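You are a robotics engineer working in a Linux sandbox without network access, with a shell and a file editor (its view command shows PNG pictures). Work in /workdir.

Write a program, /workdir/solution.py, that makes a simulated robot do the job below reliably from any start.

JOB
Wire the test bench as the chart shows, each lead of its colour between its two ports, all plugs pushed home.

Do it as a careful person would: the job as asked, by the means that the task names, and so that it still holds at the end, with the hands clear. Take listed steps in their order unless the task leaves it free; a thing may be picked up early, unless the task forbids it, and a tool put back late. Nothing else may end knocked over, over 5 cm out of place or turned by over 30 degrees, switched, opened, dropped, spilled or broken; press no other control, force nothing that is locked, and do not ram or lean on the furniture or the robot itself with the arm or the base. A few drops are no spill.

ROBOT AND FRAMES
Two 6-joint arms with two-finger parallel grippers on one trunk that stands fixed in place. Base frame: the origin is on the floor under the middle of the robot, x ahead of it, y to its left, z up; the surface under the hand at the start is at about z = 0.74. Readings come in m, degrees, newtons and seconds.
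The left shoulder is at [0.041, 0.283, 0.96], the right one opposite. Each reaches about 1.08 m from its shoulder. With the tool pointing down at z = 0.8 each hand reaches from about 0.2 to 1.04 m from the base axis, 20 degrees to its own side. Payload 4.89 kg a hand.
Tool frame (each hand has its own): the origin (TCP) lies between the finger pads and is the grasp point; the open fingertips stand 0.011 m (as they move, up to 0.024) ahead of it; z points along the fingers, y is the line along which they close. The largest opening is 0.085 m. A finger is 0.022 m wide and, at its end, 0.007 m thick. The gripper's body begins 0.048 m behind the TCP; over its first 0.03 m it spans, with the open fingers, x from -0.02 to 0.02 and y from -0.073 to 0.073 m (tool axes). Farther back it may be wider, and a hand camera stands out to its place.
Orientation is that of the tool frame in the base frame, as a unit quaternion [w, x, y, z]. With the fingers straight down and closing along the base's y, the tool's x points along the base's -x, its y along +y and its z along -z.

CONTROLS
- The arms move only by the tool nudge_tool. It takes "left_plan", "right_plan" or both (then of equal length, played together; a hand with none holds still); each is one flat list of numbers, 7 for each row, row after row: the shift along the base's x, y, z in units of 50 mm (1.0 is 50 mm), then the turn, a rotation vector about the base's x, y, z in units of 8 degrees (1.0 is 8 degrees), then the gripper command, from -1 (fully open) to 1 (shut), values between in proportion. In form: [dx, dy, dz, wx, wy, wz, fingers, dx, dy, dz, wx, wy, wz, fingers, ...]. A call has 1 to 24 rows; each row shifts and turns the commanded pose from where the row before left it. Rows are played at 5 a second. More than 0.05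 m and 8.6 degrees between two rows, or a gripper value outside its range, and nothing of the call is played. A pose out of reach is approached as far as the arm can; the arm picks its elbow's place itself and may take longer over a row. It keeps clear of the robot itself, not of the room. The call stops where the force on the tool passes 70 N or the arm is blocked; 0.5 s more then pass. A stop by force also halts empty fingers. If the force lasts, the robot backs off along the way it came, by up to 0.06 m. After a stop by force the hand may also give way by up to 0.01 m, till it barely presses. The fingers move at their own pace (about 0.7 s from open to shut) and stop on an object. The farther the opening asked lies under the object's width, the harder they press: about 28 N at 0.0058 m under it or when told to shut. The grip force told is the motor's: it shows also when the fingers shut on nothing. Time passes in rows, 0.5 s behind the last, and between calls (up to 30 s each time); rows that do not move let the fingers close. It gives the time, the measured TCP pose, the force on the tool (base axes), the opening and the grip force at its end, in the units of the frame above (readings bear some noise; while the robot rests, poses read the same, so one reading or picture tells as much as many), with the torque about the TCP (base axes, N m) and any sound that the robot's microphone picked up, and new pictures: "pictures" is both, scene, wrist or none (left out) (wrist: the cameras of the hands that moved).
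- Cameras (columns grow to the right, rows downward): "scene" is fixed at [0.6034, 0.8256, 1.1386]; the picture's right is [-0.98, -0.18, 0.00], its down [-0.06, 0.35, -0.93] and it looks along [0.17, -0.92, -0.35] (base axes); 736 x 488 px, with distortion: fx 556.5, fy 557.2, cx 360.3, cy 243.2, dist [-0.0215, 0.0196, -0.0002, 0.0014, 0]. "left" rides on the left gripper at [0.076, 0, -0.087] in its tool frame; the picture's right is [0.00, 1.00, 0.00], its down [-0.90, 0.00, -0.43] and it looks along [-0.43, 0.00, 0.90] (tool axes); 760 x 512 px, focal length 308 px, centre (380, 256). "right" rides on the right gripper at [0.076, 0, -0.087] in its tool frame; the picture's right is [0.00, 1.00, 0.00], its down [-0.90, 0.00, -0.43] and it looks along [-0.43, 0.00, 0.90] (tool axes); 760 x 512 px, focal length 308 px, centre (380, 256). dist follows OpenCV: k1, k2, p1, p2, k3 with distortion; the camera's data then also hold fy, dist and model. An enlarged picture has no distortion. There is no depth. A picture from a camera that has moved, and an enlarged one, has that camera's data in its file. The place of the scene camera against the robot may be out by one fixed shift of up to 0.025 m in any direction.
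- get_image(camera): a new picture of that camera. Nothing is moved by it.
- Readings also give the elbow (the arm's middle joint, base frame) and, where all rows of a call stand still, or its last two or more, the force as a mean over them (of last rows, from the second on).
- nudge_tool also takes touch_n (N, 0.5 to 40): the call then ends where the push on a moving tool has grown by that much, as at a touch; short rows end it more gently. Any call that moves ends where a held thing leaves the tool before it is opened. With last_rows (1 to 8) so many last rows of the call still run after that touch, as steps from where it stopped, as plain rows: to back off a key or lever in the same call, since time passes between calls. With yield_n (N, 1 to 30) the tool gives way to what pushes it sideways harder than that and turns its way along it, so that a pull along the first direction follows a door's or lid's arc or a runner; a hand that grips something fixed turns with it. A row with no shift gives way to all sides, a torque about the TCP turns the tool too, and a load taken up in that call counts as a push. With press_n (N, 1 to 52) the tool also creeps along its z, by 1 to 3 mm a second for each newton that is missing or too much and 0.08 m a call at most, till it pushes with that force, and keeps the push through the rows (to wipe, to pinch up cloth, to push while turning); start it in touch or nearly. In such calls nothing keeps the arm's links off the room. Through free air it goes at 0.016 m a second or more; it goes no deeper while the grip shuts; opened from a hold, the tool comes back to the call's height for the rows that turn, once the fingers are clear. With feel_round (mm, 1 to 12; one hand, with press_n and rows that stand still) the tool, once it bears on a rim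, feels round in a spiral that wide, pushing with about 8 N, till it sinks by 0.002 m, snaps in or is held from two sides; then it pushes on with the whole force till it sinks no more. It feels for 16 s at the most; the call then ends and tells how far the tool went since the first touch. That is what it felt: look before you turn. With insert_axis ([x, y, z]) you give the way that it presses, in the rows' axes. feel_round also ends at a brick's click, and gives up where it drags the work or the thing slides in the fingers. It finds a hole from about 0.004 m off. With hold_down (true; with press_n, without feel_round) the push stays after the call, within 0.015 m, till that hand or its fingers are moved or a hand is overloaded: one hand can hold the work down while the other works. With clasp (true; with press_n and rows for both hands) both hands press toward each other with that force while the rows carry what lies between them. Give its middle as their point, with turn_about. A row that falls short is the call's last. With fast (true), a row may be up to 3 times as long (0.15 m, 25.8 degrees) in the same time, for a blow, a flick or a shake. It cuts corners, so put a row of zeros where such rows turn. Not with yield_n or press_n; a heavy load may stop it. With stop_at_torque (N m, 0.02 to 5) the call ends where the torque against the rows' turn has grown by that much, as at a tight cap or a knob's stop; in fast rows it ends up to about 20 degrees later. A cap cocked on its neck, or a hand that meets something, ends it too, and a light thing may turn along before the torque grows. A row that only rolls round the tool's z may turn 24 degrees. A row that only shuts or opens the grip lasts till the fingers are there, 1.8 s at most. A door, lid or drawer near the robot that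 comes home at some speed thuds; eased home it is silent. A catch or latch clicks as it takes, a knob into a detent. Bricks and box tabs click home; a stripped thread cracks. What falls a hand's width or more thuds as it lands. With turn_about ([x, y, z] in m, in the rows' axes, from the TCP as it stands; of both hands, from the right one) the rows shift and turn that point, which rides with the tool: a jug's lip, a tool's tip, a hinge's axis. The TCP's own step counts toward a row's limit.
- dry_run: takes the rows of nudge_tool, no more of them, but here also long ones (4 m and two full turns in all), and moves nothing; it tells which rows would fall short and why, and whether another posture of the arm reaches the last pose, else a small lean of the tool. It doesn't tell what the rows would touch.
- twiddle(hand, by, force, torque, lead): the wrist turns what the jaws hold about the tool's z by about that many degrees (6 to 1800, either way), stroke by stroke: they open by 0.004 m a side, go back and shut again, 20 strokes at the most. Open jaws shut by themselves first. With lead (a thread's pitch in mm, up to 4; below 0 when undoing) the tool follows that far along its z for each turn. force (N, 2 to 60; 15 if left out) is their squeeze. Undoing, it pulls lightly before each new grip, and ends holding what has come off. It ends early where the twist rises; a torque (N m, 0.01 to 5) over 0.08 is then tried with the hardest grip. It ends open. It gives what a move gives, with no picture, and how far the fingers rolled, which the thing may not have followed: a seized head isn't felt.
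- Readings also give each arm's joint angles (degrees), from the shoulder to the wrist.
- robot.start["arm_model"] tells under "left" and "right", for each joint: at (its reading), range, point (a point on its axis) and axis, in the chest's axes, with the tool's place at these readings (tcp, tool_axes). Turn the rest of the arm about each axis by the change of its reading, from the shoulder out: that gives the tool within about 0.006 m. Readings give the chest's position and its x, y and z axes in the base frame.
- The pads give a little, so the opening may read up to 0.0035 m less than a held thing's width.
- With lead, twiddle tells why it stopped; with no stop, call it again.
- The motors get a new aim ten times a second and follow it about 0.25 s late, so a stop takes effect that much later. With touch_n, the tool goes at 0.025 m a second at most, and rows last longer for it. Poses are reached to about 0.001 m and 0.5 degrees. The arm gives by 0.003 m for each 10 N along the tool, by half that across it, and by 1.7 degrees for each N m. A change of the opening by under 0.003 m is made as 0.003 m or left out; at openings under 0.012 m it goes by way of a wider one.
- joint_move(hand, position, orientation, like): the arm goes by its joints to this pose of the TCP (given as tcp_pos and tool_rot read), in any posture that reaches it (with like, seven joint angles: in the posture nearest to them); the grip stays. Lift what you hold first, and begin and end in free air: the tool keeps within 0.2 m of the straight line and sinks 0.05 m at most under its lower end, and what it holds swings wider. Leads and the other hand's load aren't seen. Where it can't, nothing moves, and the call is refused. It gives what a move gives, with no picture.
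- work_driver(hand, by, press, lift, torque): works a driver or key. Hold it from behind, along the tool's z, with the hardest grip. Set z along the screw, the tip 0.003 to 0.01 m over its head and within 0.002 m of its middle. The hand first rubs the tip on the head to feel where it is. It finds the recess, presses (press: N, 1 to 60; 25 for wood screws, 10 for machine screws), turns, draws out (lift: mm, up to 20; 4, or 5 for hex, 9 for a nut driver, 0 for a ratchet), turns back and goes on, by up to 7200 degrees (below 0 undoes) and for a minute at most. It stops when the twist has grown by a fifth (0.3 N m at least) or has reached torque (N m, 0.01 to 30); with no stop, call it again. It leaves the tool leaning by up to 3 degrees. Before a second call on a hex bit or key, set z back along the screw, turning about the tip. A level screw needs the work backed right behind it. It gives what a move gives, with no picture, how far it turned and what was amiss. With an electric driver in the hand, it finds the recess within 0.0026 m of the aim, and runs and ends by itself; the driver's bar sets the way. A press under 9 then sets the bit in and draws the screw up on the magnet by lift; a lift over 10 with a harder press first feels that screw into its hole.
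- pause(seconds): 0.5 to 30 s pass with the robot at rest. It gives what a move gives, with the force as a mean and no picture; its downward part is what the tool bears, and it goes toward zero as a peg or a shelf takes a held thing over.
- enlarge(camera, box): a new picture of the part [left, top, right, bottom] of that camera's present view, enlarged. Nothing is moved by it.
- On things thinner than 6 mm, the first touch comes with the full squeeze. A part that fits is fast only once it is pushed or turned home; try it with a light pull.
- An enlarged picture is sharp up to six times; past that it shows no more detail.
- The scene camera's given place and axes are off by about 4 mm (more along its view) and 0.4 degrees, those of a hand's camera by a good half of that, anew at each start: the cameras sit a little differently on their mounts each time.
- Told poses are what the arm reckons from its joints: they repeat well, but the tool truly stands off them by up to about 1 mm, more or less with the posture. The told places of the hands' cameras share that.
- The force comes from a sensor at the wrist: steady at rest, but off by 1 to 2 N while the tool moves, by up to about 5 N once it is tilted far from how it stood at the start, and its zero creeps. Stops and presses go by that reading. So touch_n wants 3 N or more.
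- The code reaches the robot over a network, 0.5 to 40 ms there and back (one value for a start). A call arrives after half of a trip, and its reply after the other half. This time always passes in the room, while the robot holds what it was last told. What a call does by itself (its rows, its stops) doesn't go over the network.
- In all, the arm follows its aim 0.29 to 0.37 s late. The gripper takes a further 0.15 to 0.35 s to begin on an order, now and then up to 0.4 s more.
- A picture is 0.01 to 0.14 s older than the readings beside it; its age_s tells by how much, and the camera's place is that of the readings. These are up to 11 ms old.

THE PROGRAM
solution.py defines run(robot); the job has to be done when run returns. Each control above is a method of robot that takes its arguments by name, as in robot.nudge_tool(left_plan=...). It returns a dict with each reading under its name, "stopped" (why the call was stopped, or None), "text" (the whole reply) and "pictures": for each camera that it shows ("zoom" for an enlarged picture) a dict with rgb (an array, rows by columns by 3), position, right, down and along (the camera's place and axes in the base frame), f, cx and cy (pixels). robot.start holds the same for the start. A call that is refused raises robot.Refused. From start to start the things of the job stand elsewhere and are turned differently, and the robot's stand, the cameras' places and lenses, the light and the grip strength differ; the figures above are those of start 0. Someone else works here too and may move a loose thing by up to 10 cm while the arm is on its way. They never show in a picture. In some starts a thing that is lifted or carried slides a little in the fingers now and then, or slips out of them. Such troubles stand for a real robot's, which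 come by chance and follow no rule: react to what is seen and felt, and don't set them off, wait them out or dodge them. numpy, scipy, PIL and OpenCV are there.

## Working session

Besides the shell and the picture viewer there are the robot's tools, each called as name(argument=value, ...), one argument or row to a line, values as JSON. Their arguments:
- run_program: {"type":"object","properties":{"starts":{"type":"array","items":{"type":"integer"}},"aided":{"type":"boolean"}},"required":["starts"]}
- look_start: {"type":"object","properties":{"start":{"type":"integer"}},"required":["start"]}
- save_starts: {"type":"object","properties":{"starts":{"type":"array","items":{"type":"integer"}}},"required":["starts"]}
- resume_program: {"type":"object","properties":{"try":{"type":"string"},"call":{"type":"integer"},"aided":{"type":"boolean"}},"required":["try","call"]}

Start 0 reads:
time_s: 0.0
left_tcp_pos: [0.6179, 0.2055, 1.0021]
left_tool_rot: [0.0, 0.0, 1.0, 0.0]
left_contact_force: [0.0, 0.0, 0.0]
left_wrist_torque: [0.0, 0.0, 0.0]
left_finger_gap: 0.0851
left_finger_force: 0.0
left_joint angles: [8.1, 15.2, 0.0, 93.6, 108.8, 90.0, 8.1]
left_elbow: [0.1692, 0.3968, 1.37]
right_tcp_pos: [0.6189, -0.337, 1.0291]
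right_tool_rot: [0.001, 0.0, 1.0, 0.0]
right_contact_force: [0.0, 0.0, 0.0]
right_wrist_torque: [0.0, 0.0, 0.0]
right_finger_gap: 0.0851
right_finger_force: 0.0
right_joint angles: [-5.3, 9.7, 0.0, 96.2, 106.0, 90.0, -5.3]
right_elbow: [0.1321, -0.4199, 1.379]
chest position: [0.0, -0.0, 0.9599]
chest axes: [[1.0, 0.0, 0.0], [0.0, 1.0, 0.0], [0.0, 0.0, 1.0]]
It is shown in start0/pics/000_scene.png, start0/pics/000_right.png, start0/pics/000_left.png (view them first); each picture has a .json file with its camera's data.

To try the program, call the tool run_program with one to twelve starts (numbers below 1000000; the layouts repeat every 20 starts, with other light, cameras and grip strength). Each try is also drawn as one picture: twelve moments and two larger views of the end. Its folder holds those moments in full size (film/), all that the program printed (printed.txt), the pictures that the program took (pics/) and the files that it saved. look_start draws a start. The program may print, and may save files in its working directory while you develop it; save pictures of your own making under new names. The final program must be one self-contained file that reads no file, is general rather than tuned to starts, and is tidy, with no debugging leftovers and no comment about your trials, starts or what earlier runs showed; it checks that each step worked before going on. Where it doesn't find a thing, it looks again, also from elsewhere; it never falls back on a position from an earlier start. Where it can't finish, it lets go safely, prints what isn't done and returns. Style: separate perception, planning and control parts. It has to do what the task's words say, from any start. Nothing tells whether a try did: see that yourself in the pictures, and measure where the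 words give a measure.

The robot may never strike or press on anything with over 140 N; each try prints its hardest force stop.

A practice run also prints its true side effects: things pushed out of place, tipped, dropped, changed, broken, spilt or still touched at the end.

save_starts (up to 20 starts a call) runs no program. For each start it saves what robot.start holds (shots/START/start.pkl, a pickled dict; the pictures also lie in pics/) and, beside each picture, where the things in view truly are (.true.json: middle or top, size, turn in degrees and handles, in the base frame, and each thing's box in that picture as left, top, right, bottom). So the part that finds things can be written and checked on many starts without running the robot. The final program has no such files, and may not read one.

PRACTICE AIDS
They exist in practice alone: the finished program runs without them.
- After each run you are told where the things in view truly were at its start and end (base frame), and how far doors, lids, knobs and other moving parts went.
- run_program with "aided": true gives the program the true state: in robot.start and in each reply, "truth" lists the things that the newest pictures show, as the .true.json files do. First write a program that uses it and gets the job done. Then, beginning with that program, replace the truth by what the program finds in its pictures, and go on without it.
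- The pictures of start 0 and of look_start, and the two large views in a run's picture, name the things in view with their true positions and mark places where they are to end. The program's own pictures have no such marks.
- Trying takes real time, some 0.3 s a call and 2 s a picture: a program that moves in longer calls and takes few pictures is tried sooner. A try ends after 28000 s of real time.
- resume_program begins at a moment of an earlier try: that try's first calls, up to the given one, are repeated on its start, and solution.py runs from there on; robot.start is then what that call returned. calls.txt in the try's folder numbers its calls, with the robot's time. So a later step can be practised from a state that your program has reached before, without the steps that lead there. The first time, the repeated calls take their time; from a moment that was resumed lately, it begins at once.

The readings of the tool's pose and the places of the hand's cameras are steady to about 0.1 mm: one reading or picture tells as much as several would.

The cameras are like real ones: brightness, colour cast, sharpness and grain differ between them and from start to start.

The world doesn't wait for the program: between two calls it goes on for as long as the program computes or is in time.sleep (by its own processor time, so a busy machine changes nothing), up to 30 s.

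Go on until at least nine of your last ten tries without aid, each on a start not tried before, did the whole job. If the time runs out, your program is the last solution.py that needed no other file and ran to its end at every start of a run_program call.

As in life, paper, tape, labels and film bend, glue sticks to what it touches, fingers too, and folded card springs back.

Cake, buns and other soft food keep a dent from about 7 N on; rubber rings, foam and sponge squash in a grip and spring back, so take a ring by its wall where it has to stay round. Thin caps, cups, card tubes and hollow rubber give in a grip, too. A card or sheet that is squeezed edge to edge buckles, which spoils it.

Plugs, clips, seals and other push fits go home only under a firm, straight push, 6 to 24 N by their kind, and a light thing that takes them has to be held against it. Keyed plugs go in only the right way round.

```bash
cd /workdir; ls -laR . | head -50; cat start0/pics/*.json; nproc; python3 -c "import cv2, scipy, numpy; print(cv2.__version__, scipy.__version__, numpy.__version__)"
```

```text
.:
total 16
drwxr-xr-x  4 agent agent 4096 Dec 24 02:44 .
drwxr-xr-x 22 root  root  4096 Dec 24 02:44 ..
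drwxr-xr-x  2 agent agent 4096 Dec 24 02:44 pics
drwxr-xr-x  3 agent agent 4096 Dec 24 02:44 start0

./pics:
total 8
drwxr-xr-x 2 agent agent 4096 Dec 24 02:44 .
drwxr-xr-x 4 agent agent 4096 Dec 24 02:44 ..

./start0:
total 12
drwxr-xr-x 3 agent agent 4096 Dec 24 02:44 .
drwxr-xr-x 4 agent agent 4096 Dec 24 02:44 ..
drwxr-xr-x 2 agent agent 4096 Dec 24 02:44 pics

./start0/pics:
total 1604
drwxr-xr-x 2 agent agent   4096 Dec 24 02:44 .
drwxr-xr-x 3 agent agent   4096 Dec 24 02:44 ..
-rw-r--r-- 1 agent agent    196 Jan  1  1970 000_left.json
-rw-r--r-- 1 agent agent 490029 Jan  1  1970 000_left.png
-rw-r--r-- 1 agent agent    195 Jan  1  1970 000_right.json
-rw-r--r-- 1 agent agent 552241 Jan  1  1970 000_right.png
-rw-r--r-- 1 agent agent    276 Jan  1  1970 000_scene.json
-rw-r--r-- 1 agent agent 577516 Jan  1  1970 000_scene.png
{"position": [0.5427, 0.2052, 1.0888], "right": [-0.0015, 1.0, -0.001], "down": [0.9021, 0.0018, 0.4316], "along": [0.4316, -0.0003, -0.9021], "f": 308.5, "cx": 380.0, "cy": 256.0, "age_s": 0.041}{"position": [0.5425, -0.337, 1.1168], "right": [-0.0011, 1.0, -0.0015], "down": [0.9019, 0.0016, 0.432], "along": [0.432, -0.0009, -0.9019], "f": 308.5, "cx": 380.0, "cy": 256.0, "age_s": 0.028}{"position": [0.6034, 0.8256, 1.1386], "right": [-0.9841, -0.1776, 0.0], "down": [-0.063, 0.3492, -0.9349], "along": [0.166, -0.9201, -0.3548], "f": 556.5, "cx": 360.3, "cy": 243.2, "fy": 557.2, "dist": [-0.0215, 0.0196, -0.0002, 0.0014, 0], "model": "radial", "age_s": 0.039}2
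4.12.0 1.16.1 2.3.5
```

View /workdir/start0/pics/000_scene.png

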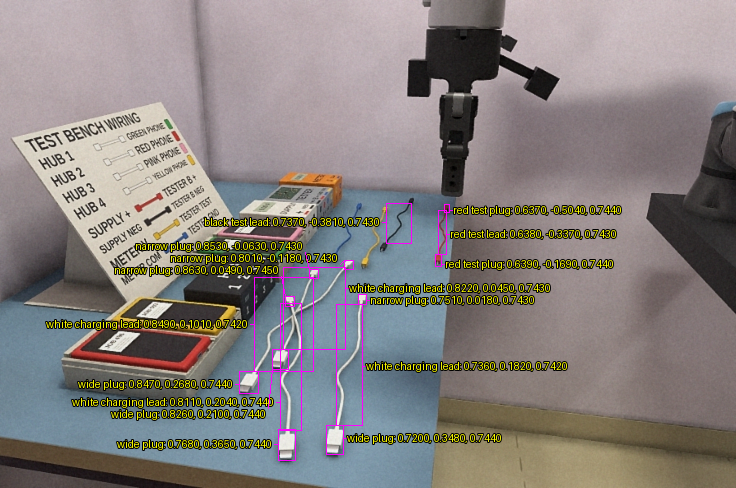

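View /workdir/start0/pics/000_right.png

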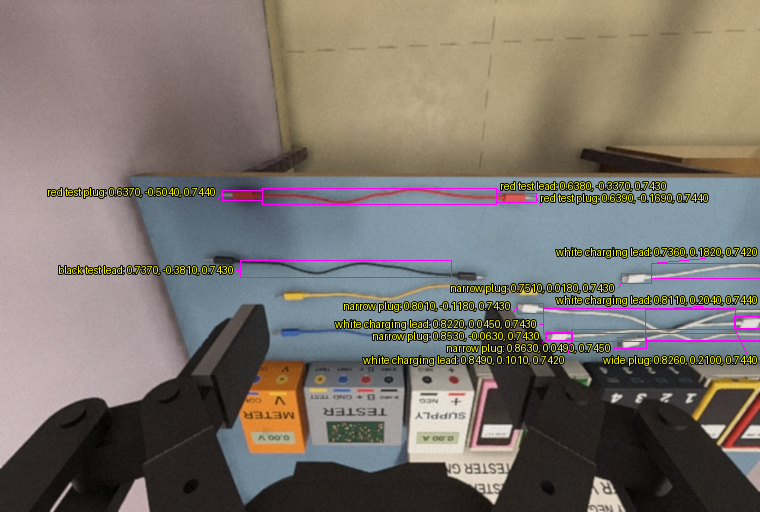

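View /workdir/start0/pics/000_left.png

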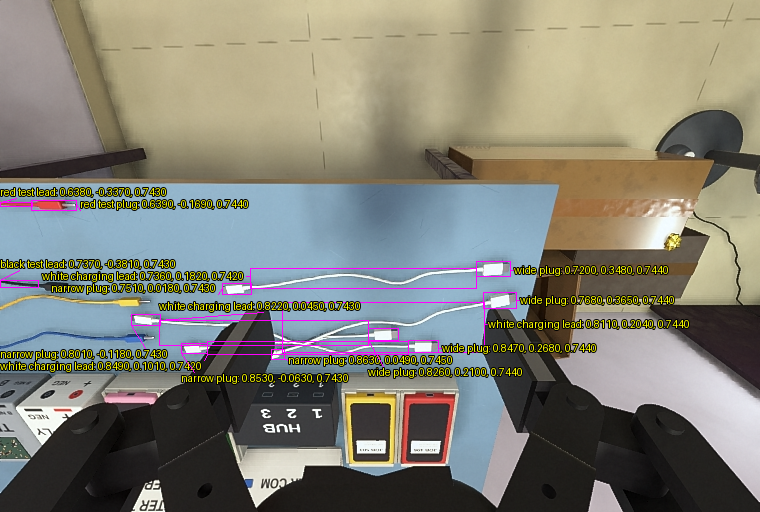

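save_starts(
  starts=[0,1,2,3,4,5,6,7,8,9,10,11,12,13,14,15,16,17,18,19],
)

```text
shots/0: start.pkl, pics/000_scene.true.json, pics/000_right.true.json, pics/000_left.true.json
shots/1: start.pkl, pics/000_scene.true.json, pics/000_right.true.json, pics/000_left.true.json
shots/2: start.pkl, pics/000_scene.true.json, pics/000_right.true.json, pics/000_left.true.json
shots/3: start.pkl, pics/000_scene.true.json, pics/000_right.true.json, pics/000_left.true.json
shots/4: start.pkl, pics/000_scene.true.json, pics/000_right.true.json, pics/000_left.true.json
shots/5: start.pkl, pics/000_scene.true.json, pics/000_right.true.json, pics/000_left.true.json
shots/6: start.pkl, pics/000_scene.true.json, pics/000_right.true.json, pics/000_left.true.json
shots/7: start.pkl, pics/000_scene.true.json, pics/000_right.true.json, pics/000_left.true.json
shots/8: start.pkl, pics/000_scene.true.json, pics/000_right.true.json, pics/000_left.true.json
shots/9: start.pkl, pics/000_scene.true.json, pics/000_right.true.json, pics/000_left.true.json
shots/10: start.pkl, pics/000_scene.true.json, pics/000_right.true.json, pics/000_left.true.json
shots/11: start.pkl, pics/000_scene.true.json, pics/000_right.true.json, pics/000_left.true.json
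shots/12: start.pkl, pics/000_scene.true.json, pics/000_right.true.json, pics/000_left.true.json
shots/13: start.pkl, pics/000_scene.true.json, pics/000_right.true.json, pics/000_left.true.json
shots/14: start.pkl, pics/000_scene.true.json, pics/000_right.true.json, pics/000_left.true.json
shots/15: start.pkl, pics/000_scene.true.json, pics/000_right.true.json, pics/000_left.true.json
shots/16: start.pkl, pics/000_scene.true.json, pics/000_right.true.json, pics/000_left.true.json
shots/17: start.pkl, pics/000_scene.true.json, pics/000_right.true.json, pics/000_left.true.json
shots/18: start.pkl, pics/000_scene.true.json, pics/000_right.true.json, pics/000_left.true.json
shots/19: start.pkl, pics/000_scene.true.json, pics/000_right.true.json, pics/000_left.true.json
```

```bash
cd /workdir; ls -R shots/0; cat shots/0/pics/*.true.json; python3 -c "
import pickle
d=pickle.load(open('shots/0/start.pkl','rb'))
for k,v in d.items():
    if k=='pictures':
        for c,p in v.items(): print(c,{a:(b.shape if a=='rgb' else b) for a,b in p.items()})
    else: print(k,repr(v))
"
```

```text
shots/0:
pics
start.pkl

shots/0/pics:
000_left.json
000_left.png
000_left.true.json
000_right.json
000_right.png
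000_right.true.json
000_scene.json
000_scene.png
000_scene.true.json
{"time_s": 0.0, "things": [{"name": "white charging lead", "centre": [0.811, 0.204, 0.744], "corners": [[0.773, 0.347, 0.744], [0.773, 0.347, 0.744], [0.856, 0.064, 0.746], [0.856, 0.064, 0.746]], "top_z": 0.748, "box": [282, 302, 484, 352]}, {"name": "wide plug", "centre": [0.768, 0.365, 0.744], "size": [0.016, 0.008, 0.042], "yaw": 15.0, "tilt": 90, "foot_top_z": [0.74, 0.748], "box": [483, 292, 516, 308]}, {"name": "narrow plug", "centre": [0.863, 0.049, 0.745], "size": [0.012, 0.007, 0.038], "yaw": -156.0, "tilt": 84, "foot_top_z": [0.739, 0.75], "box": [271, 349, 284, 359]}, {"name": "white charging lead", "centre": [0.736, 0.182, 0.742], "corners": [[0.722, 0.329, 0.744], [0.722, 0.329, 0.744], [0.749, 0.035, 0.743], [0.749, 0.035, 0.743]], "top_z": 0.744, "box": [250, 268, 476, 288]}, {"name": "wide plug", "centre": [0.72, 0.348, 0.744], "size": [0.016, 0.008, 0.042], "yaw": 5.0, "tilt": 90, "foot_top_z": [0.74, 0.748], "box": [476, 261, 510, 276]}, {"name": "narrow plug", "centre": [0.751, 0.018, 0.743], "size": [0.012, 0.007, 0.038], "yaw": -175.0, "tilt": 90, "foot_top_z": [0.74, 0.747], "box": [222, 283, 251, 294]}, {"name": "white charging lead", "centre": [0.822, 0.045, 0.743], "corners": [[0.827, 0.192, 0.744], [0.804, -0.101, 0.744], [0.804, -0.101, 0.744], [0.827, 0.192, 0.744]], "top_z": 0.745, "box": [159, 320, 368, 345]}, {"name": "wide plug", "centre": [0.826, 0.21, 0.744], "size": [0.016, 0.008, 0.042], "yaw": 5.0, "tilt": 90, "foot_top_z": [0.74, 0.748], "box": [368, 328, 398, 340]}, {"name": "narrow plug", "centre": [0.801, -0.118, 0.743], "size": [0.012, 0.007, 0.038], "yaw": 172.0, "tilt": 90, "foot_top_z": [0.74, 0.747], "box": [131, 314, 160, 325]}, {"name": "white charging lead",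 "centre": [0.849, 0.101, 0.742], "corners": [[0.847, 0.249, 0.744], [0.847, 0.249, 0.744], [0.852, -0.047, 0.743], [0.852, -0.047, 0.743]], "top_z": 0.744, "box": [207, 341, 408, 354]}, {"name": "wide plug", "centre": [0.847, 0.268, 0.744], "size": [0.016, 0.008, 0.042], "yaw": 1.0, "tilt": 90, "foot_top_z": [0.74, 0.748], "box": [408, 340, 438, 352]}, {"name": "narrow plug", "centre": [0.853, -0.063, 0.743], "size": [0.012, 0.007, 0.038], "yaw": -178.0, "tilt": 90, "foot_top_z": [0.74, 0.747], "box": [181, 343, 207, 353]}, {"name": "red test lead", "centre": [0.638, -0.337, 0.743], "corners": [[0.639, -0.192, 0.744], [0.639, -0.192, 0.744], [0.637, -0.482, 0.744], [0.637, -0.482, 0.744]], "top_z": 0.745, "box": [0, 202, 32, 206]}, {"name": "red test plug", "centre": [0.639, -0.169, 0.744], "size": [0.01, 0.009, 0.049], "yaw": 0.0, "tilt": 90, "foot_top_z": [0.74, 0.749], "box": [31, 200, 76, 210]}, {"name": "red test plug", "centre": [0.637, -0.504, 0.744], "size": [0.01, 0.009, 0.049], "yaw": 180.0, "tilt": 90, "foot_top_z": [0.74, 0.749]}, {"name": "black test lead", "centre": [0.737, -0.381, 0.743], "corners": [[0.747, -0.236, 0.744], [0.727, -0.525, 0.744], [0.727, -0.525, 0.744], [0.747, -0.236, 0.744]], "top_z": 0.745, "box": [0, 280, 38, 287]}]}{"time_s": 0.0, "things": [{"name": "white charging lead", "centre": [0.811, 0.204, 0.744], "corners": [[0.773, 0.347, 0.744], [0.773, 0.347, 0.744], [0.856, 0.064, 0.746], [0.856, 0.064, 0.746]], "top_z": 0.748, "box": [645, 309, 760, 340]}, {"name": "wide plug", "centre": [0.768, 0.365, 0.744], "size": [0.016, 0.008, 0.042], "yaw": 15.0, "tilt": 90, "foot_top_z": [0.74, 0.748]}, {"name": "narrow plug", "centre": [0.863, 0.049, 0.745], "size": [0.012, 0.007, 0.038], "yaw": -156.0, "tilt": 84, "foot_top_z": [0.739, 0.75],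 "box": [617, 337, 646, 348]}, {"name": "white charging lead", "centre": [0.736, 0.182, 0.742], "corners": [[0.722, 0.329, 0.744], [0.722, 0.329, 0.744], [0.749, 0.035, 0.743], [0.749, 0.035, 0.743]], "top_z": 0.744, "box": [651, 263, 760, 278]}, {"name": "wide plug", "centre": [0.72, 0.348, 0.744], "size": [0.016, 0.008, 0.042], "yaw": 5.0, "tilt": 90, "foot_top_z": [0.74, 0.748]}, {"name": "narrow plug", "centre": [0.751, 0.018, 0.743], "size": [0.012, 0.007, 0.038], "yaw": -175.0, "tilt": 90, "foot_top_z": [0.74, 0.747], "box": [621, 273, 651, 283]}, {"name": "white charging lead", "centre": [0.822, 0.045, 0.743], "corners": [[0.827, 0.192, 0.744], [0.804, -0.101, 0.744], [0.804, -0.101, 0.744], [0.827, 0.192, 0.744]], "top_z": 0.745, "box": [543, 308, 735, 333]}, {"name": "wide plug", "centre": [0.826, 0.21, 0.744], "size": [0.016, 0.008, 0.042], "yaw": 5.0, "tilt": 90, "foot_top_z": [0.74, 0.748], "box": [734, 316, 760, 328]}, {"name": "narrow plug", "centre": [0.801, -0.118, 0.743], "size": [0.012, 0.007, 0.038], "yaw": 172.0, "tilt": 90, "foot_top_z": [0.74, 0.747], "box": [517, 303, 543, 313]}, {"name": "white charging lead", "centre": [0.849, 0.101, 0.742], "corners": [[0.847, 0.249, 0.744], [0.847, 0.249, 0.744], [0.852, -0.047, 0.743], [0.852, -0.047, 0.743]], "top_z": 0.744, "box": [571, 329, 760, 341]}, {"name": "wide plug", "centre": [0.847, 0.268, 0.744], "size": [0.016, 0.008, 0.042], "yaw": 1.0, "tilt": 90, "foot_top_z": [0.74, 0.748]}, {"name": "narrow plug", "centre": [0.853, -0.063, 0.743], "size": [0.012, 0.007, 0.038], "yaw": -178.0, "tilt": 90, "foot_top_z": [0.74, 0.747], "box": [546, 332, 572, 340]}, {"name": "red test lead", "centre": [0.638, -0.337, 0.743], "corners": [[0.639, -0.192, 0.744], [0.639, -0.192, 0.744], [0.637, -0.482, 0.744], [0.637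, -0.482, 0.744]], "top_z": 0.745, "box": [262, 188, 496, 204]}, {"name": "red test plug", "centre": [0.639, -0.169, 0.744], "size": [0.01, 0.009, 0.049], "yaw": 0.0, "tilt": 90, "foot_top_z": [0.74, 0.749], "box": [496, 193, 536, 202]}, {"name": "red test plug", "centre": [0.637, -0.504, 0.744], "size": [0.01, 0.009, 0.049], "yaw": 180.0, "tilt": 90, "foot_top_z": [0.74, 0.749], "box": [222, 190, 262, 200]}, {"name": "black test lead", "centre": [0.737, -0.381, 0.743], "corners": [[0.747, -0.236, 0.744], [0.727, -0.525, 0.744], [0.727, -0.525, 0.744], [0.747, -0.236, 0.744]], "top_z": 0.745, "box": [240, 260, 451, 277]}]}{"time_s": 0.0, "things": [{"name": "white charging lead", "centre": [0.811, 0.204, 0.744], "corners": [[0.773, 0.347, 0.744], [0.773, 0.347, 0.744], [0.856, 0.064, 0.746], [0.856, 0.064, 0.746]], "top_z": 0.748, "box": [280, 303, 301, 430]}, {"name": "wide plug", "centre": [0.768, 0.365, 0.744], "size": [0.016, 0.008, 0.042], "yaw": 15.0, "tilt": 90, "foot_top_z": [0.74, 0.748], "box": [278, 429, 295, 460]}, {"name": "narrow plug", "centre": [0.863, 0.049, 0.745], "size": [0.012, 0.007, 0.038], "yaw": -156.0, "tilt": 84, "foot_top_z": [0.739, 0.75], "box": [285, 296, 294, 306]}, {"name": "white charging lead", "centre": [0.736, 0.182, 0.742], "corners": [[0.722, 0.329, 0.744], [0.722, 0.329, 0.744], [0.749, 0.035, 0.743], [0.749, 0.035, 0.743]], "top_z": 0.744, "box": [336, 304, 362, 425]}, {"name": "wide plug", "centre": [0.72, 0.348, 0.744], "size": [0.016, 0.008, 0.042], "yaw": 5.0, "tilt": 90, "foot_top_z": [0.74, 0.748], "box": [326, 425, 343, 454]}, {"name": "narrow plug", "centre": [0.751, 0.018, 0.743], "size": [0.012, 0.007, 0.038], "yaw": -175.0, "tilt": 90, "foot_top_z": [0.74, 0.747], "box": [358, 294, 366, 304]}, {"name": "white charging lead",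 "centre": [0.822, 0.045, 0.743], "corners": [[0.827, 0.192, 0.744], [0.804, -0.101, 0.744], [0.804, -0.101, 0.744], [0.827, 0.192, 0.744]], "top_z": 0.745, "box": [283, 267, 345, 349]}, {"name": "wide plug", "centre": [0.826, 0.21, 0.744], "size": [0.016, 0.008, 0.042], "yaw": 5.0, "tilt": 90, "foot_top_z": [0.74, 0.748], "box": [272, 349, 288, 369]}, {"name": "narrow plug", "centre": [0.801, -0.118, 0.743], "size": [0.012, 0.007, 0.038], "yaw": 172.0, "tilt": 90, "foot_top_z": [0.74, 0.747], "box": [344, 260, 353, 269]}, {"name": "white charging lead", "centre": [0.849, 0.101, 0.742], "corners": [[0.847, 0.249, 0.744], [0.847, 0.249, 0.744], [0.852, -0.047, 0.743], [0.852, -0.047, 0.743]], "top_z": 0.744, "box": [254, 277, 313, 371]}, {"name": "wide plug", "centre": [0.847, 0.268, 0.744], "size": [0.016, 0.008, 0.042], "yaw": 1.0, "tilt": 90, "foot_top_z": [0.74, 0.748], "box": [239, 371, 258, 393]}, {"name": "narrow plug", "centre": [0.853, -0.063, 0.743], "size": [0.012, 0.007, 0.038], "yaw": -178.0, "tilt": 90, "foot_top_z": [0.74, 0.747], "box": [309, 269, 318, 278]}, {"name": "red test lead", "centre": [0.638, -0.337, 0.743], "corners": [[0.639, -0.192, 0.744], [0.639, -0.192, 0.744], [0.637, -0.482, 0.744], [0.637, -0.482, 0.744]], "top_z": 0.745, "box": [438, 210, 446, 254]}, {"name": "red test plug", "centre": [0.639, -0.169, 0.744], "size": [0.01, 0.009, 0.049], "yaw": 0.0, "tilt": 90, "foot_top_z": [0.74, 0.749], "box": [435, 254, 441, 266]}, {"name": "red test plug", "centre": [0.637, -0.504, 0.744], "size": [0.01, 0.009, 0.049], "yaw": 180.0, "tilt": 90, "foot_top_z": [0.74, 0.749], "box": [444, 204, 449, 212]}, {"name": "black test lead", "centre": [0.737, -0.381, 0.743], "corners": [[0.747, -0.236, 0.744], [0.727, -0.525, 0.744], [0.727, -0.525, 0.744], [0.747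, -0.236, 0.744]], "top_z": 0.745, "box": [386, 203, 411, 243]}]}stopped None
text 'time_s: 0.0\nleft_tcp_pos: [0.6179, 0.2055, 1.0021]\nleft_tool_rot: [0.0, 0.0, 1.0, 0.0]\nleft_contact_force: [0.0, 0.0, 0.0]\nleft_wrist_torque: [0.0, 0.0, 0.0]\nleft_finger_gap: 0.0851\nleft_finger_force: 0.0\nleft_joint angles: [8.1, 15.2, 0.0, 93.6, 108.8, 90.0, 8.1]\nleft_elbow: [0.1692, 0.3968, 1.37]\nright_tcp_pos: [0.6189, -0.337, 1.0291]\nright_tool_rot: [0.001, 0.0, 1.0, 0.0]\nright_contact_force: [0.0, 0.0, 0.0]\nright_wrist_torque: [0.0, 0.0, 0.0]\nright_finger_gap: 0.0851\nright_finger_force: 0.0\nright_joint angles: [-5.3, 9.7, 0.0, 96.2, 106.0, 90.0, -5.3]\nright_elbow: [0.1321, -0.4199, 1.379]\nchest position: [0.0, -0.0, 0.9599]\nchest axes: [[1.0, 0.0, 0.0], [0.0, 1.0, 0.0], [0.0, 0.0, 1.0]]'
time_s 0.0
left_tcp_pos [0.6179, 0.2055, 1.0021]
left_tool_rot [0.0, 0.0, 1.0, 0.0]
left_contact_force [0.0, 0.0, 0.0]
left_wrist_torque [0.0, 0.0, 0.0]
left_finger_gap 0.0851
left_finger_force 0.0
left_joint angles [8.1, 15.2, 0.0, 93.6, 108.8, 90.0, 8.1]
left_elbow [0.1692, 0.3968, 1.37]
right_tcp_pos [0.6189, -0.337, 1.0291]
right_tool_rot [0.001, 0.0, 1.0, 0.0]
right_contact_force [0.0, 0.0, 0.0]
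right_wrist_torque [0.0, 0.0, 0.0]
right_finger_gap 0.0851
right_finger_force 0.0
right_joint angles [-5.3, 9.7, 0.0, 96.2, 106.0, 90.0, -5.3]
right_elbow [0.1321, -0.4199, 1.379]
chest position [0.0, -0.0, 0.9599]
chest axes [[1.0, 0.0, 0.0], [0.0, 1.0, 0.0], [0.0, 0.0, 1.0]]
scene {'position': array([0.6034, 0.8256, 1.1386]), 'right': array([-0.9841, -0.1776,  0.    ]), 'down': array([-0.063 ,  0.3492, -0.9349]), 'along': array([ 0.166 , -0.9201, -0.3548]), 'f': 556.5, 'cx': 360.3, 'cy': 243.2, 'fy': 557.2, 'dist': array([-0.0215,  0.0196, -0.0002,  0.0014,  0.    ]), 'model': 'radial', 'age_s': 0.039, 'rgb': (488, 736, 3)}
right {'position': array([ 0.5425, -0.337 ,  1.1168]), 'right': array([-0.0011,  1.    , -0.0015]), 'down': array([0.9019, 0.0016, 0.432 ]), 'along': array([ 4.320e-01, -9.000e-04, -9.019e-01]), 'f': 308.5, 'cx': 380.0, 'cy': 256.0, 'age_s': 0.028, 'rgb': (512, 760, 3)}
left {'position': array([0.5427, 0.2052, 1.0888]), 'right': array([-0.0015,  1.    , -0.001 ]), 'down': array([0.9021, 0.0018, 0.4316]), 'along': array([ 4.316e-01, -3.000e-04, -9.021e-01]), 'f': 308.5, 'cx': 380.0, 'cy': 256.0, 'age_s': 0.041, 'rgb': (512, 760, 3)}
arm_model {'left': {'at': [8.09, 15.16, 0.0, 93.62, 108.81, 90.01, 8.12], 'range': [[-170.0, 170.0], [-95.0, 112.0], [0.0, 0.0], [2.0, 164.0], [-66.0, 273.0], [-170.0, 170.0], [-175.0, 175.0]], 'point': [[0.06, 0.42, 0.0], [0.0406, 0.2834, 0.0], [0.0406, 0.2834, 0.0], [0.1691, 0.3974, 0.4102], [0.5365, 0.3452, 0.284], [0.5186, 0.2195, 0.284], [0.6177, 0.2054, 0.184]], 'axis': [[0.0, 0.0, -1.0], [0.1407, 0.9901, 0.0], [0.0, 0.0, 0.0], [0.1407, 0.9901, 0.0], [-0.1407, -0.9901, 0.0], [0.9901, -0.1407, 0.0005], [-0.0005, -0.0002, 1.0]], 'slides': [False, False, False, False, False, False, False], 'tcp': [0.6178, 0.2055, 0.042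], 'tool_axes': [[-1.0, -0.0005, -0.0005], [-0.0005, 1.0, 0.0002], [0.0005, 0.0002, -1.0]]}, 'right': {'at': [-5.27, 9.73, 0.0, 96.22, 106.01, 90.01, -5.26], 'range': [[-170.0, 170.0], [-95.0, 112.0], [0.0, 0.0], [2.0, 164.0], [-66.0, 273.0], [-170.0, 170.0], [-175.0, 175.0]], 'point': [[0.06, -0.42, 0.0], [0.0727, -0.2826, 0.0], [0.0727, -0.2826, 0.0], [0.1322, -0.4196, 0.4189], [0.5075, -0.4542, 0.3112], [0.5192, -0.3278, 0.3112], [0.6188, -0.337, 0.2113]], 'axis': [[0.0, 0.0, 1.0], [0.0918, 0.9958, 0.0], [0.0, 0.0, 0.0], [0.0918, 0.9958, 0.0], [-0.0918, -0.9958, 0.0], [-0.9958, 0.0918, -0.001], [0.001, -0.0003, -1.0]], 'slides': [False, False, False, False, False, False, False], 'tcp': [0.619, -0.337, 0.0692], 'tool_axes': [[-1.0, 0.0001, -0.001], [0.0001, 1.0, -0.0003], [0.001, -0.0003, -1.0]]}}
```

```bash
cd /workdir; mkdir -p dev; cat > dev/mont.py <<'E'
import sys,cv2,numpy as np
def mont(files,out,cols,scale=1.0):
    ims=[cv2.imread(f) for f in files]
    h=max(i.shape[0] for i in ims); w=max(i.shape[1] for i in ims)
    rows=(len(ims)+cols-1)//cols
    M=np.zeros((rows*h,cols*w,3),np.uint8)
    for k,(i,f) in enumerate(zip(ims,files)):
        i=i.copy(); cv2.putText(i,f[-34:],(5,15),0,0.5,(0,0,255),1)
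        M[k//cols*h:k//cols*h+i.shape[0],k%cols*w:k%cols*w+i.shape[1]]=i
    if scale!=1: M=cv2.resize(M,None,fx=scale,fy=scale,interpolation=cv2.INTER_AREA)
    cv2.imwrite(out,M)
if __name__=='__main__':
    mont(sys.argv[4:],sys.argv[1],int(sys.argv[2]),float(sys.argv[3]))
E
python3 dev/mont.py /tmp/a.png 3 0.9 shots/{0,1,2,3,4,5,6,7,8}/pics/000_scene.png
python3 dev/mont.py /tmp/b.png 3 0.9 shots/{9,10,11,12,13,14,15,16,17,18,19}/pics/000_scene.png
```

```text
(no output)
```

View /tmp/a.png

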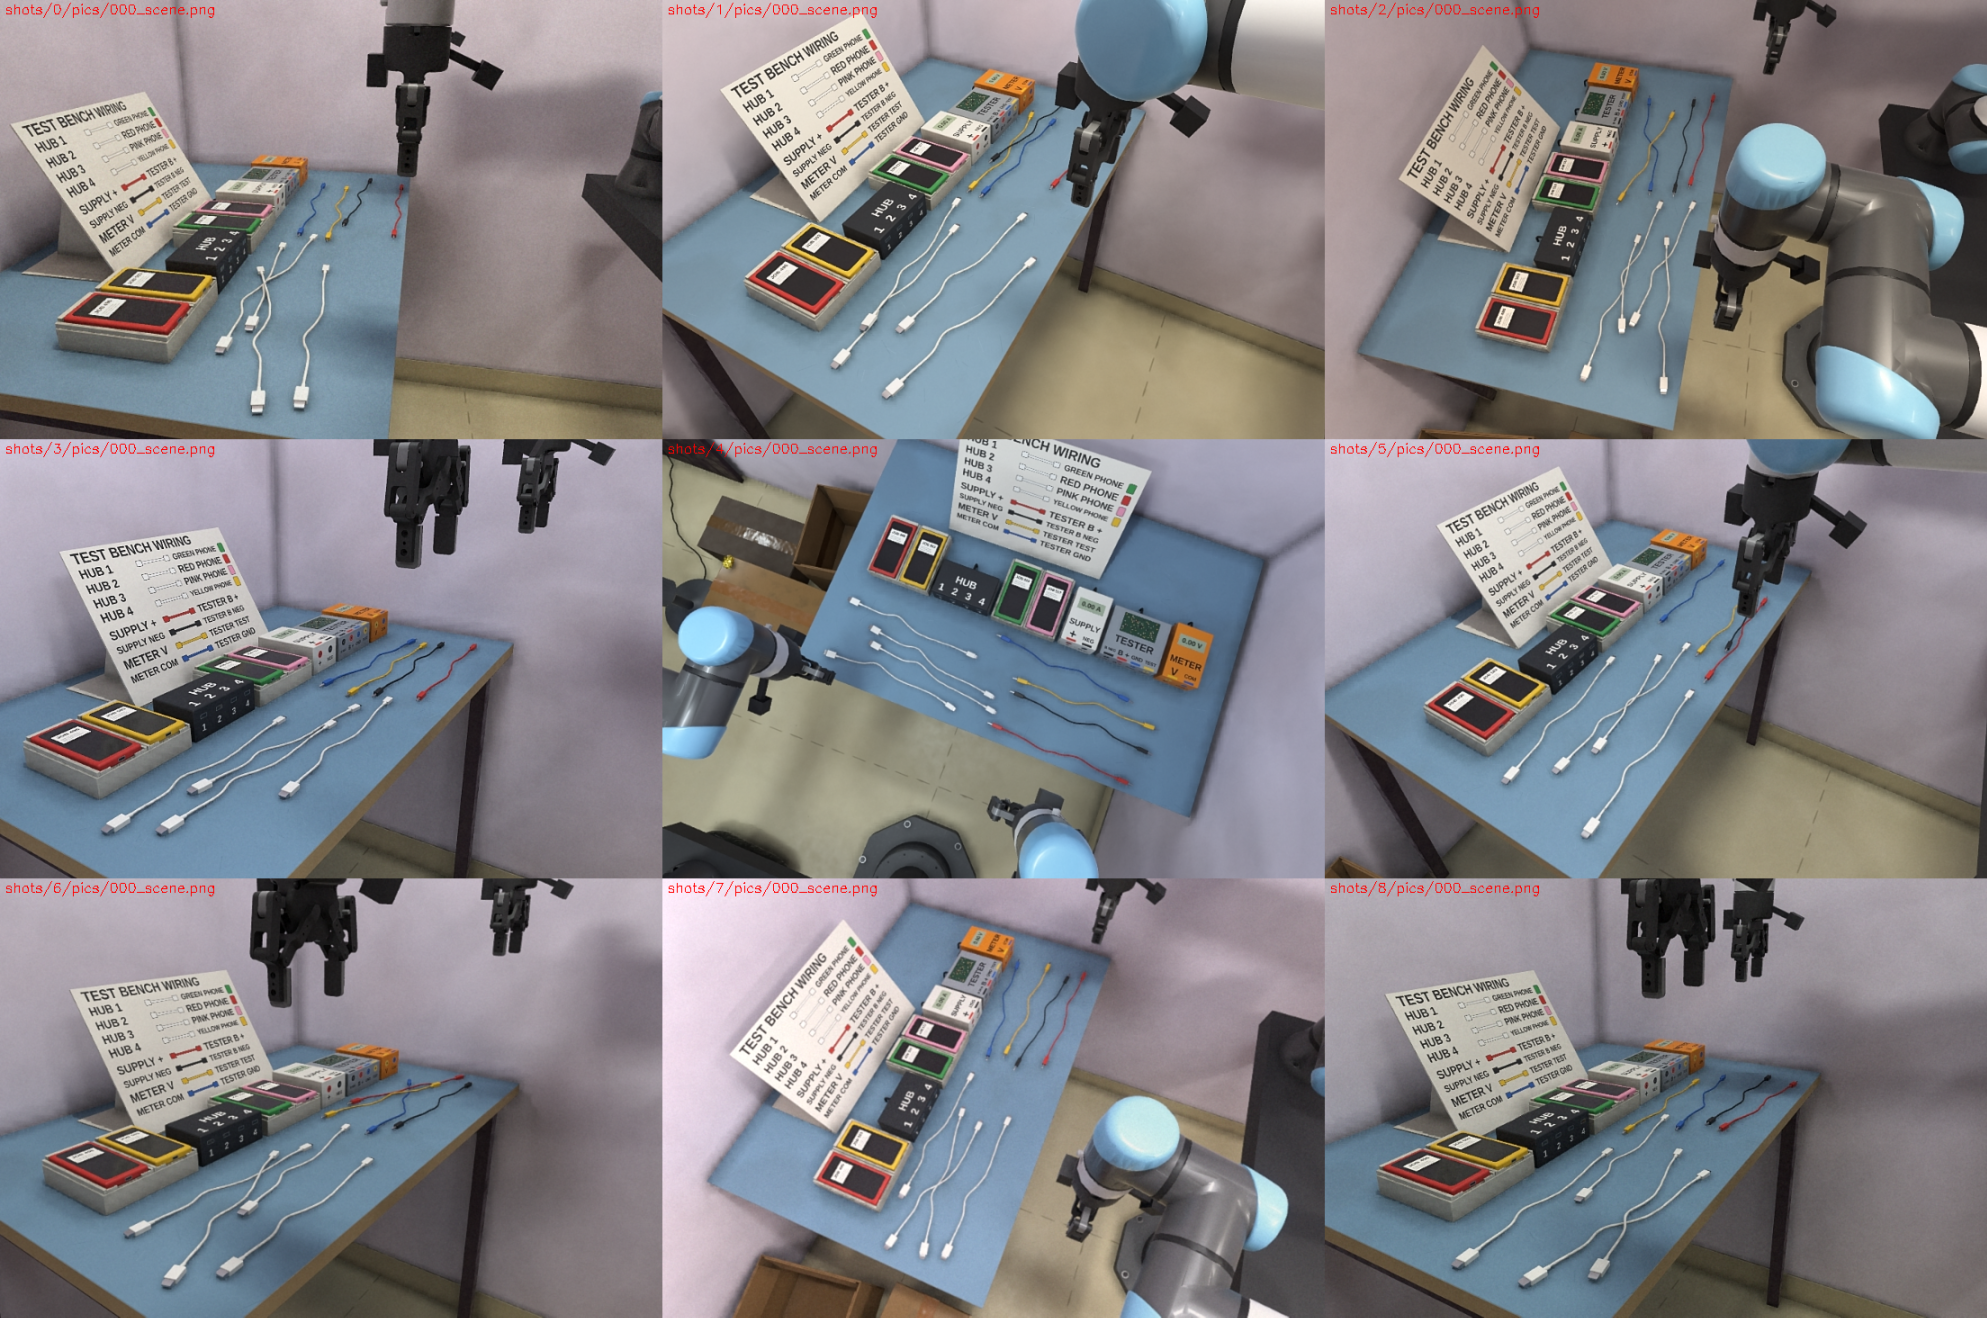

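View /tmp/b.png

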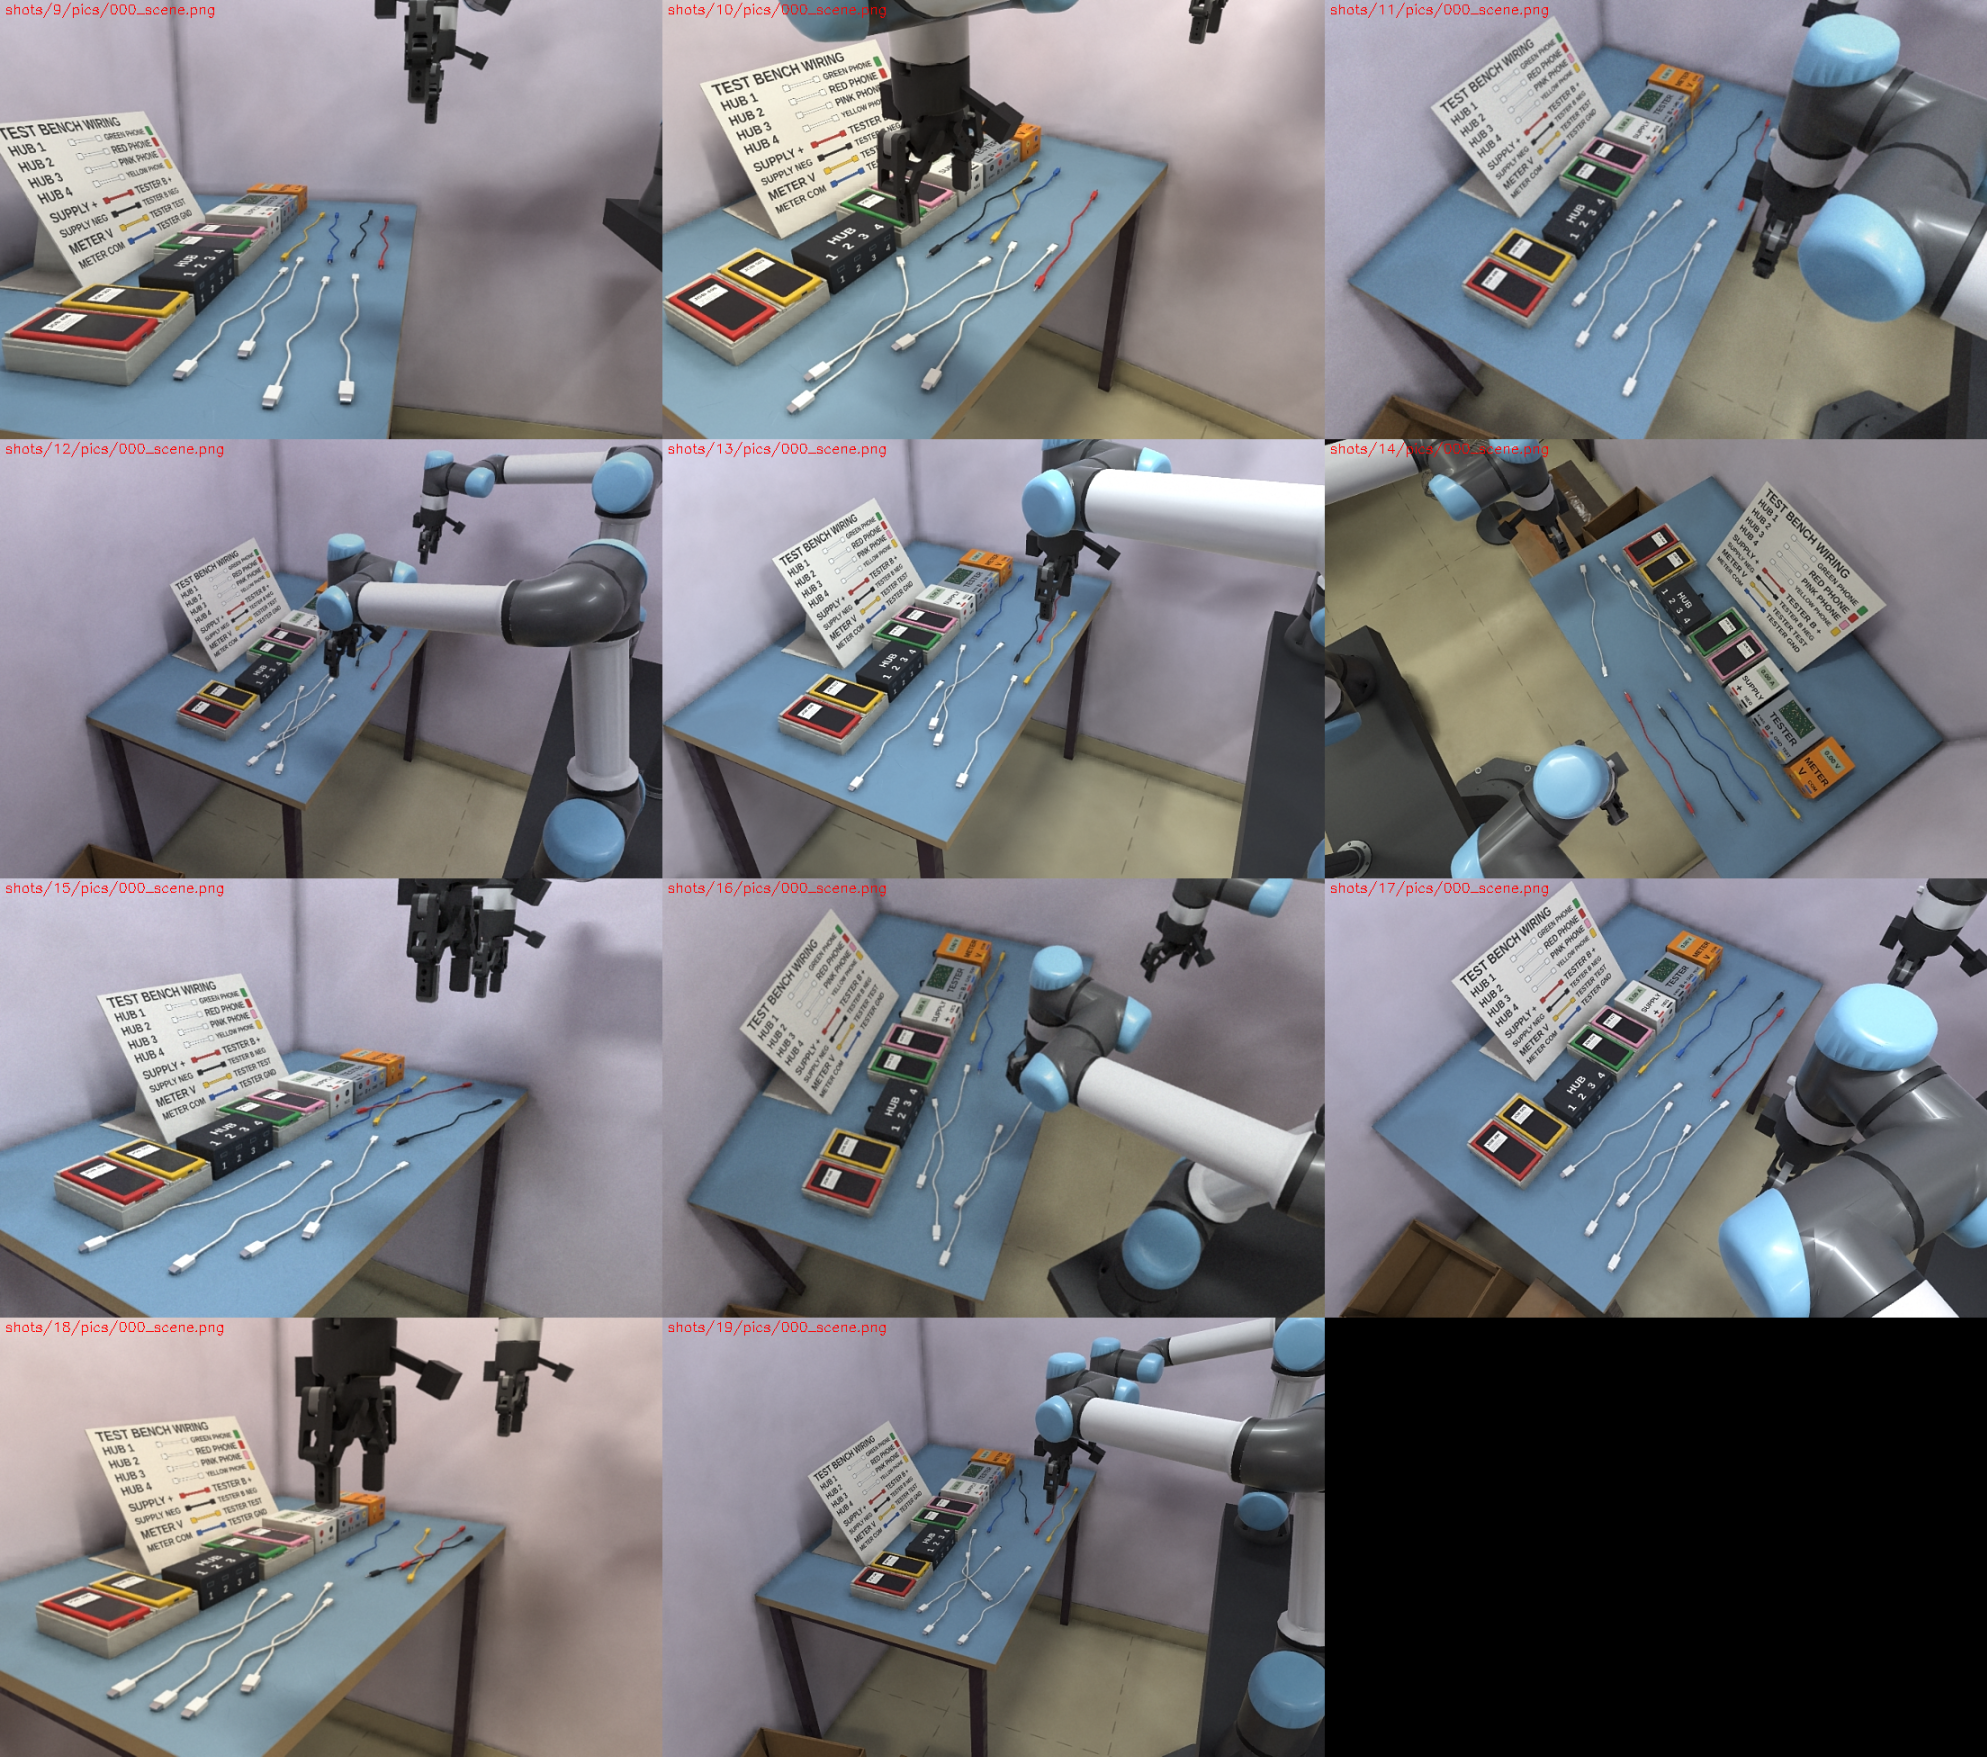

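```bash
cd /workdir; python3 - <<'E'
import json,pickle,collections,numpy as np
names=collections.Counter()
for s in range(20):
    d=pickle.load(open(f'shots/{s}/start.pkl','rb'))
    T={}
    for c in ['scene','left','right']:
        for t in json.load(open(f'shots/{s}/pics/000_{c}.true.json'))['things']:
            T[(t['name'],tuple(t['centre']))]=t
    for k in T: names[k[0]]+=1
    P=np.array([k[1] for k in T if 'plug' in k[0]])
    print(s,np.round(d['left_tcp_pos'],2),np.round(d['left_tool_rot'],2),np.round(d['right_tcp_pos'],2),d['chest position'],len(T),P.min(0),P.max(0))
print(names)
E
python3 dev/mont.py /tmp/a.png 3 0.85 shots/{1,4,10,12}/pics/000_{left,right}.png shots/19/pics/000_left.png
```

```text
0 [0.62 0.21 1.  ] [0. 0. 1. 0.] [ 0.62 -0.34  1.03] [0.0, -0.0, 0.9599] 16 [ 0.637 -0.504  0.743] [0.863 0.365 0.745]
1 [0.54 0.14 1.08] [-0. -0.  1.  0.] [ 0.51 -0.24  1.07] [0.0001, 0.0001, 0.96] 16 [ 0.661 -0.557  0.743] [0.869 0.341 0.747]
2 [0.59 0.24 1.09] [0. 0. 1. 0.] [ 0.56 -0.3   1.09] [-0.0001, 0.0001, 0.96] 16 [ 0.651 -0.528  0.743] [0.814 0.34  0.745]
3 [0.53 0.19 1.08] [0. 0. 1. 0.] [ 0.52 -0.22  1.06] [0.0001, -0.0, 0.96] 16 [ 0.678 -0.545  0.743] [0.84  0.343 0.744]
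4 [0.62 0.3  1.02] [ 0. -0.  1.  0.] [ 0.53 -0.18  1.09] [-0.0001, -0.0001, 0.9599] 16 [ 0.639 -0.415  0.743] [0.82  0.376 0.744]
5 [0.54 0.16 1.08] [0. 0. 1. 0.] [ 0.64 -0.34  1.05] [0.0, -0.0, 0.9599] 16 [ 0.667 -0.356  0.743] [0.871 0.383 0.745]
6 [0.62 0.22 1.06] [0. 0. 1. 0.] [ 0.6  -0.35  1.08] [-0.0001, -0.0, 0.9599] 16 [ 0.68  -0.587  0.743] [0.87  0.35  0.744]
7 [0.52 0.21 1.02] [0. 0. 1. 0.] [ 0.65 -0.37  1.06] [-0.0001, -0.0001, 0.9601] 16 [ 0.675 -0.535  0.743] [0.872 0.362 0.744]
8 [0.61 0.24 1.08] [0. 0. 1. 0.] [ 0.71 -0.29  1.02] [-0.0001, -0.0001, 0.96] 16 [ 0.65  -0.495  0.743] [0.837 0.368 0.744]
9 [0.61 0.14 1.06] [ 0. -0.  1.  0.] [ 0.59 -0.24  1.01] [0.0001, -0.0001, 0.9598] 16 [ 0.664 -0.455  0.743] [0.854 0.306 0.744]
10 [0.66 0.18 1.  ] [0. 0. 1. 0.] [ 0.53 -0.36  1.1 ] [0.0001, -0.0, 0.96] 16 [ 0.648 -0.391  0.743] [0.875 0.312 0.744]
11 [0.54 0.16 1.07] [0. 0. 1. 0.] [ 0.6  -0.42  1.  ] [0.0002, -0.0001, 0.96] 16 [ 0.645 -0.498  0.743] [0.851 0.324 0.744]
12 [0.61 0.17 1.02] [0. 0. 1. 0.] [ 0.61 -0.41  1.06] [0.0001, 0.0, 0.9601] 16 [ 0.652 -0.46   0.743] [0.84  0.299 0.748]
13 [0.55 0.11 1.08] [0. 0. 1. 0.] [ 0.62 -0.28  1.09] [-0.0001, 0.0, 0.9601] 16 [ 0.655 -0.572  0.743] [0.858 0.369 0.744]
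14 [0.71 0.33 1.04] [0. 0. 1. 0.] [ 0.52 -0.2   1.1 ] [0.0, 0.0, 0.9601] 16 [ 0.646 -0.354  0.743] [0.893 0.393 0.746]
15 [0.54 0.13 1.08] [0. 0. 1. 0.] [ 0.67 -0.41  1.  ] [-0.0001, 0.0, 0.96] 16 [ 0.679 -0.577  0.743] [0.908 0.361 0.745]
16 [0.42 0.44 1.04] [-0.  0.  1. -0.] [0.56 0.04 1.04] [-0.0001, -0.0, 0.96] 16 [0.296 0.11  0.743] [0.885 0.721 0.746]
17 [0.47 0.05 1.11] [0. 0. 1. 0.] [ 0.46 -0.37  1.09] [-0.0001, -0.0, 0.96] 16 [ 0.651 -0.562  0.743] [0.85  0.224 0.744]
18 [0.57 0.22 1.  ] [ 0.  0.  1. -0.] [ 0.56 -0.38  1.01] [-0.0, -0.0002, 0.9599] 16 [ 0.698 -0.597  0.743] [0.866 0.308 0.746]
19 [0.55 0.09 1.1 ] [0. 0. 1. 0.] [ 0.56 -0.38  1.01] [0.0, 0.0001, 0.9601] 16 [ 0.661 -0.589  0.743] [0.877 0.265 0.747]
Counter({'white charging lead': 80, 'wide plug': 80, 'narrow plug': 80, 'red test plug': 40, 'red test lead': 20, 'black test lead': 20})
```

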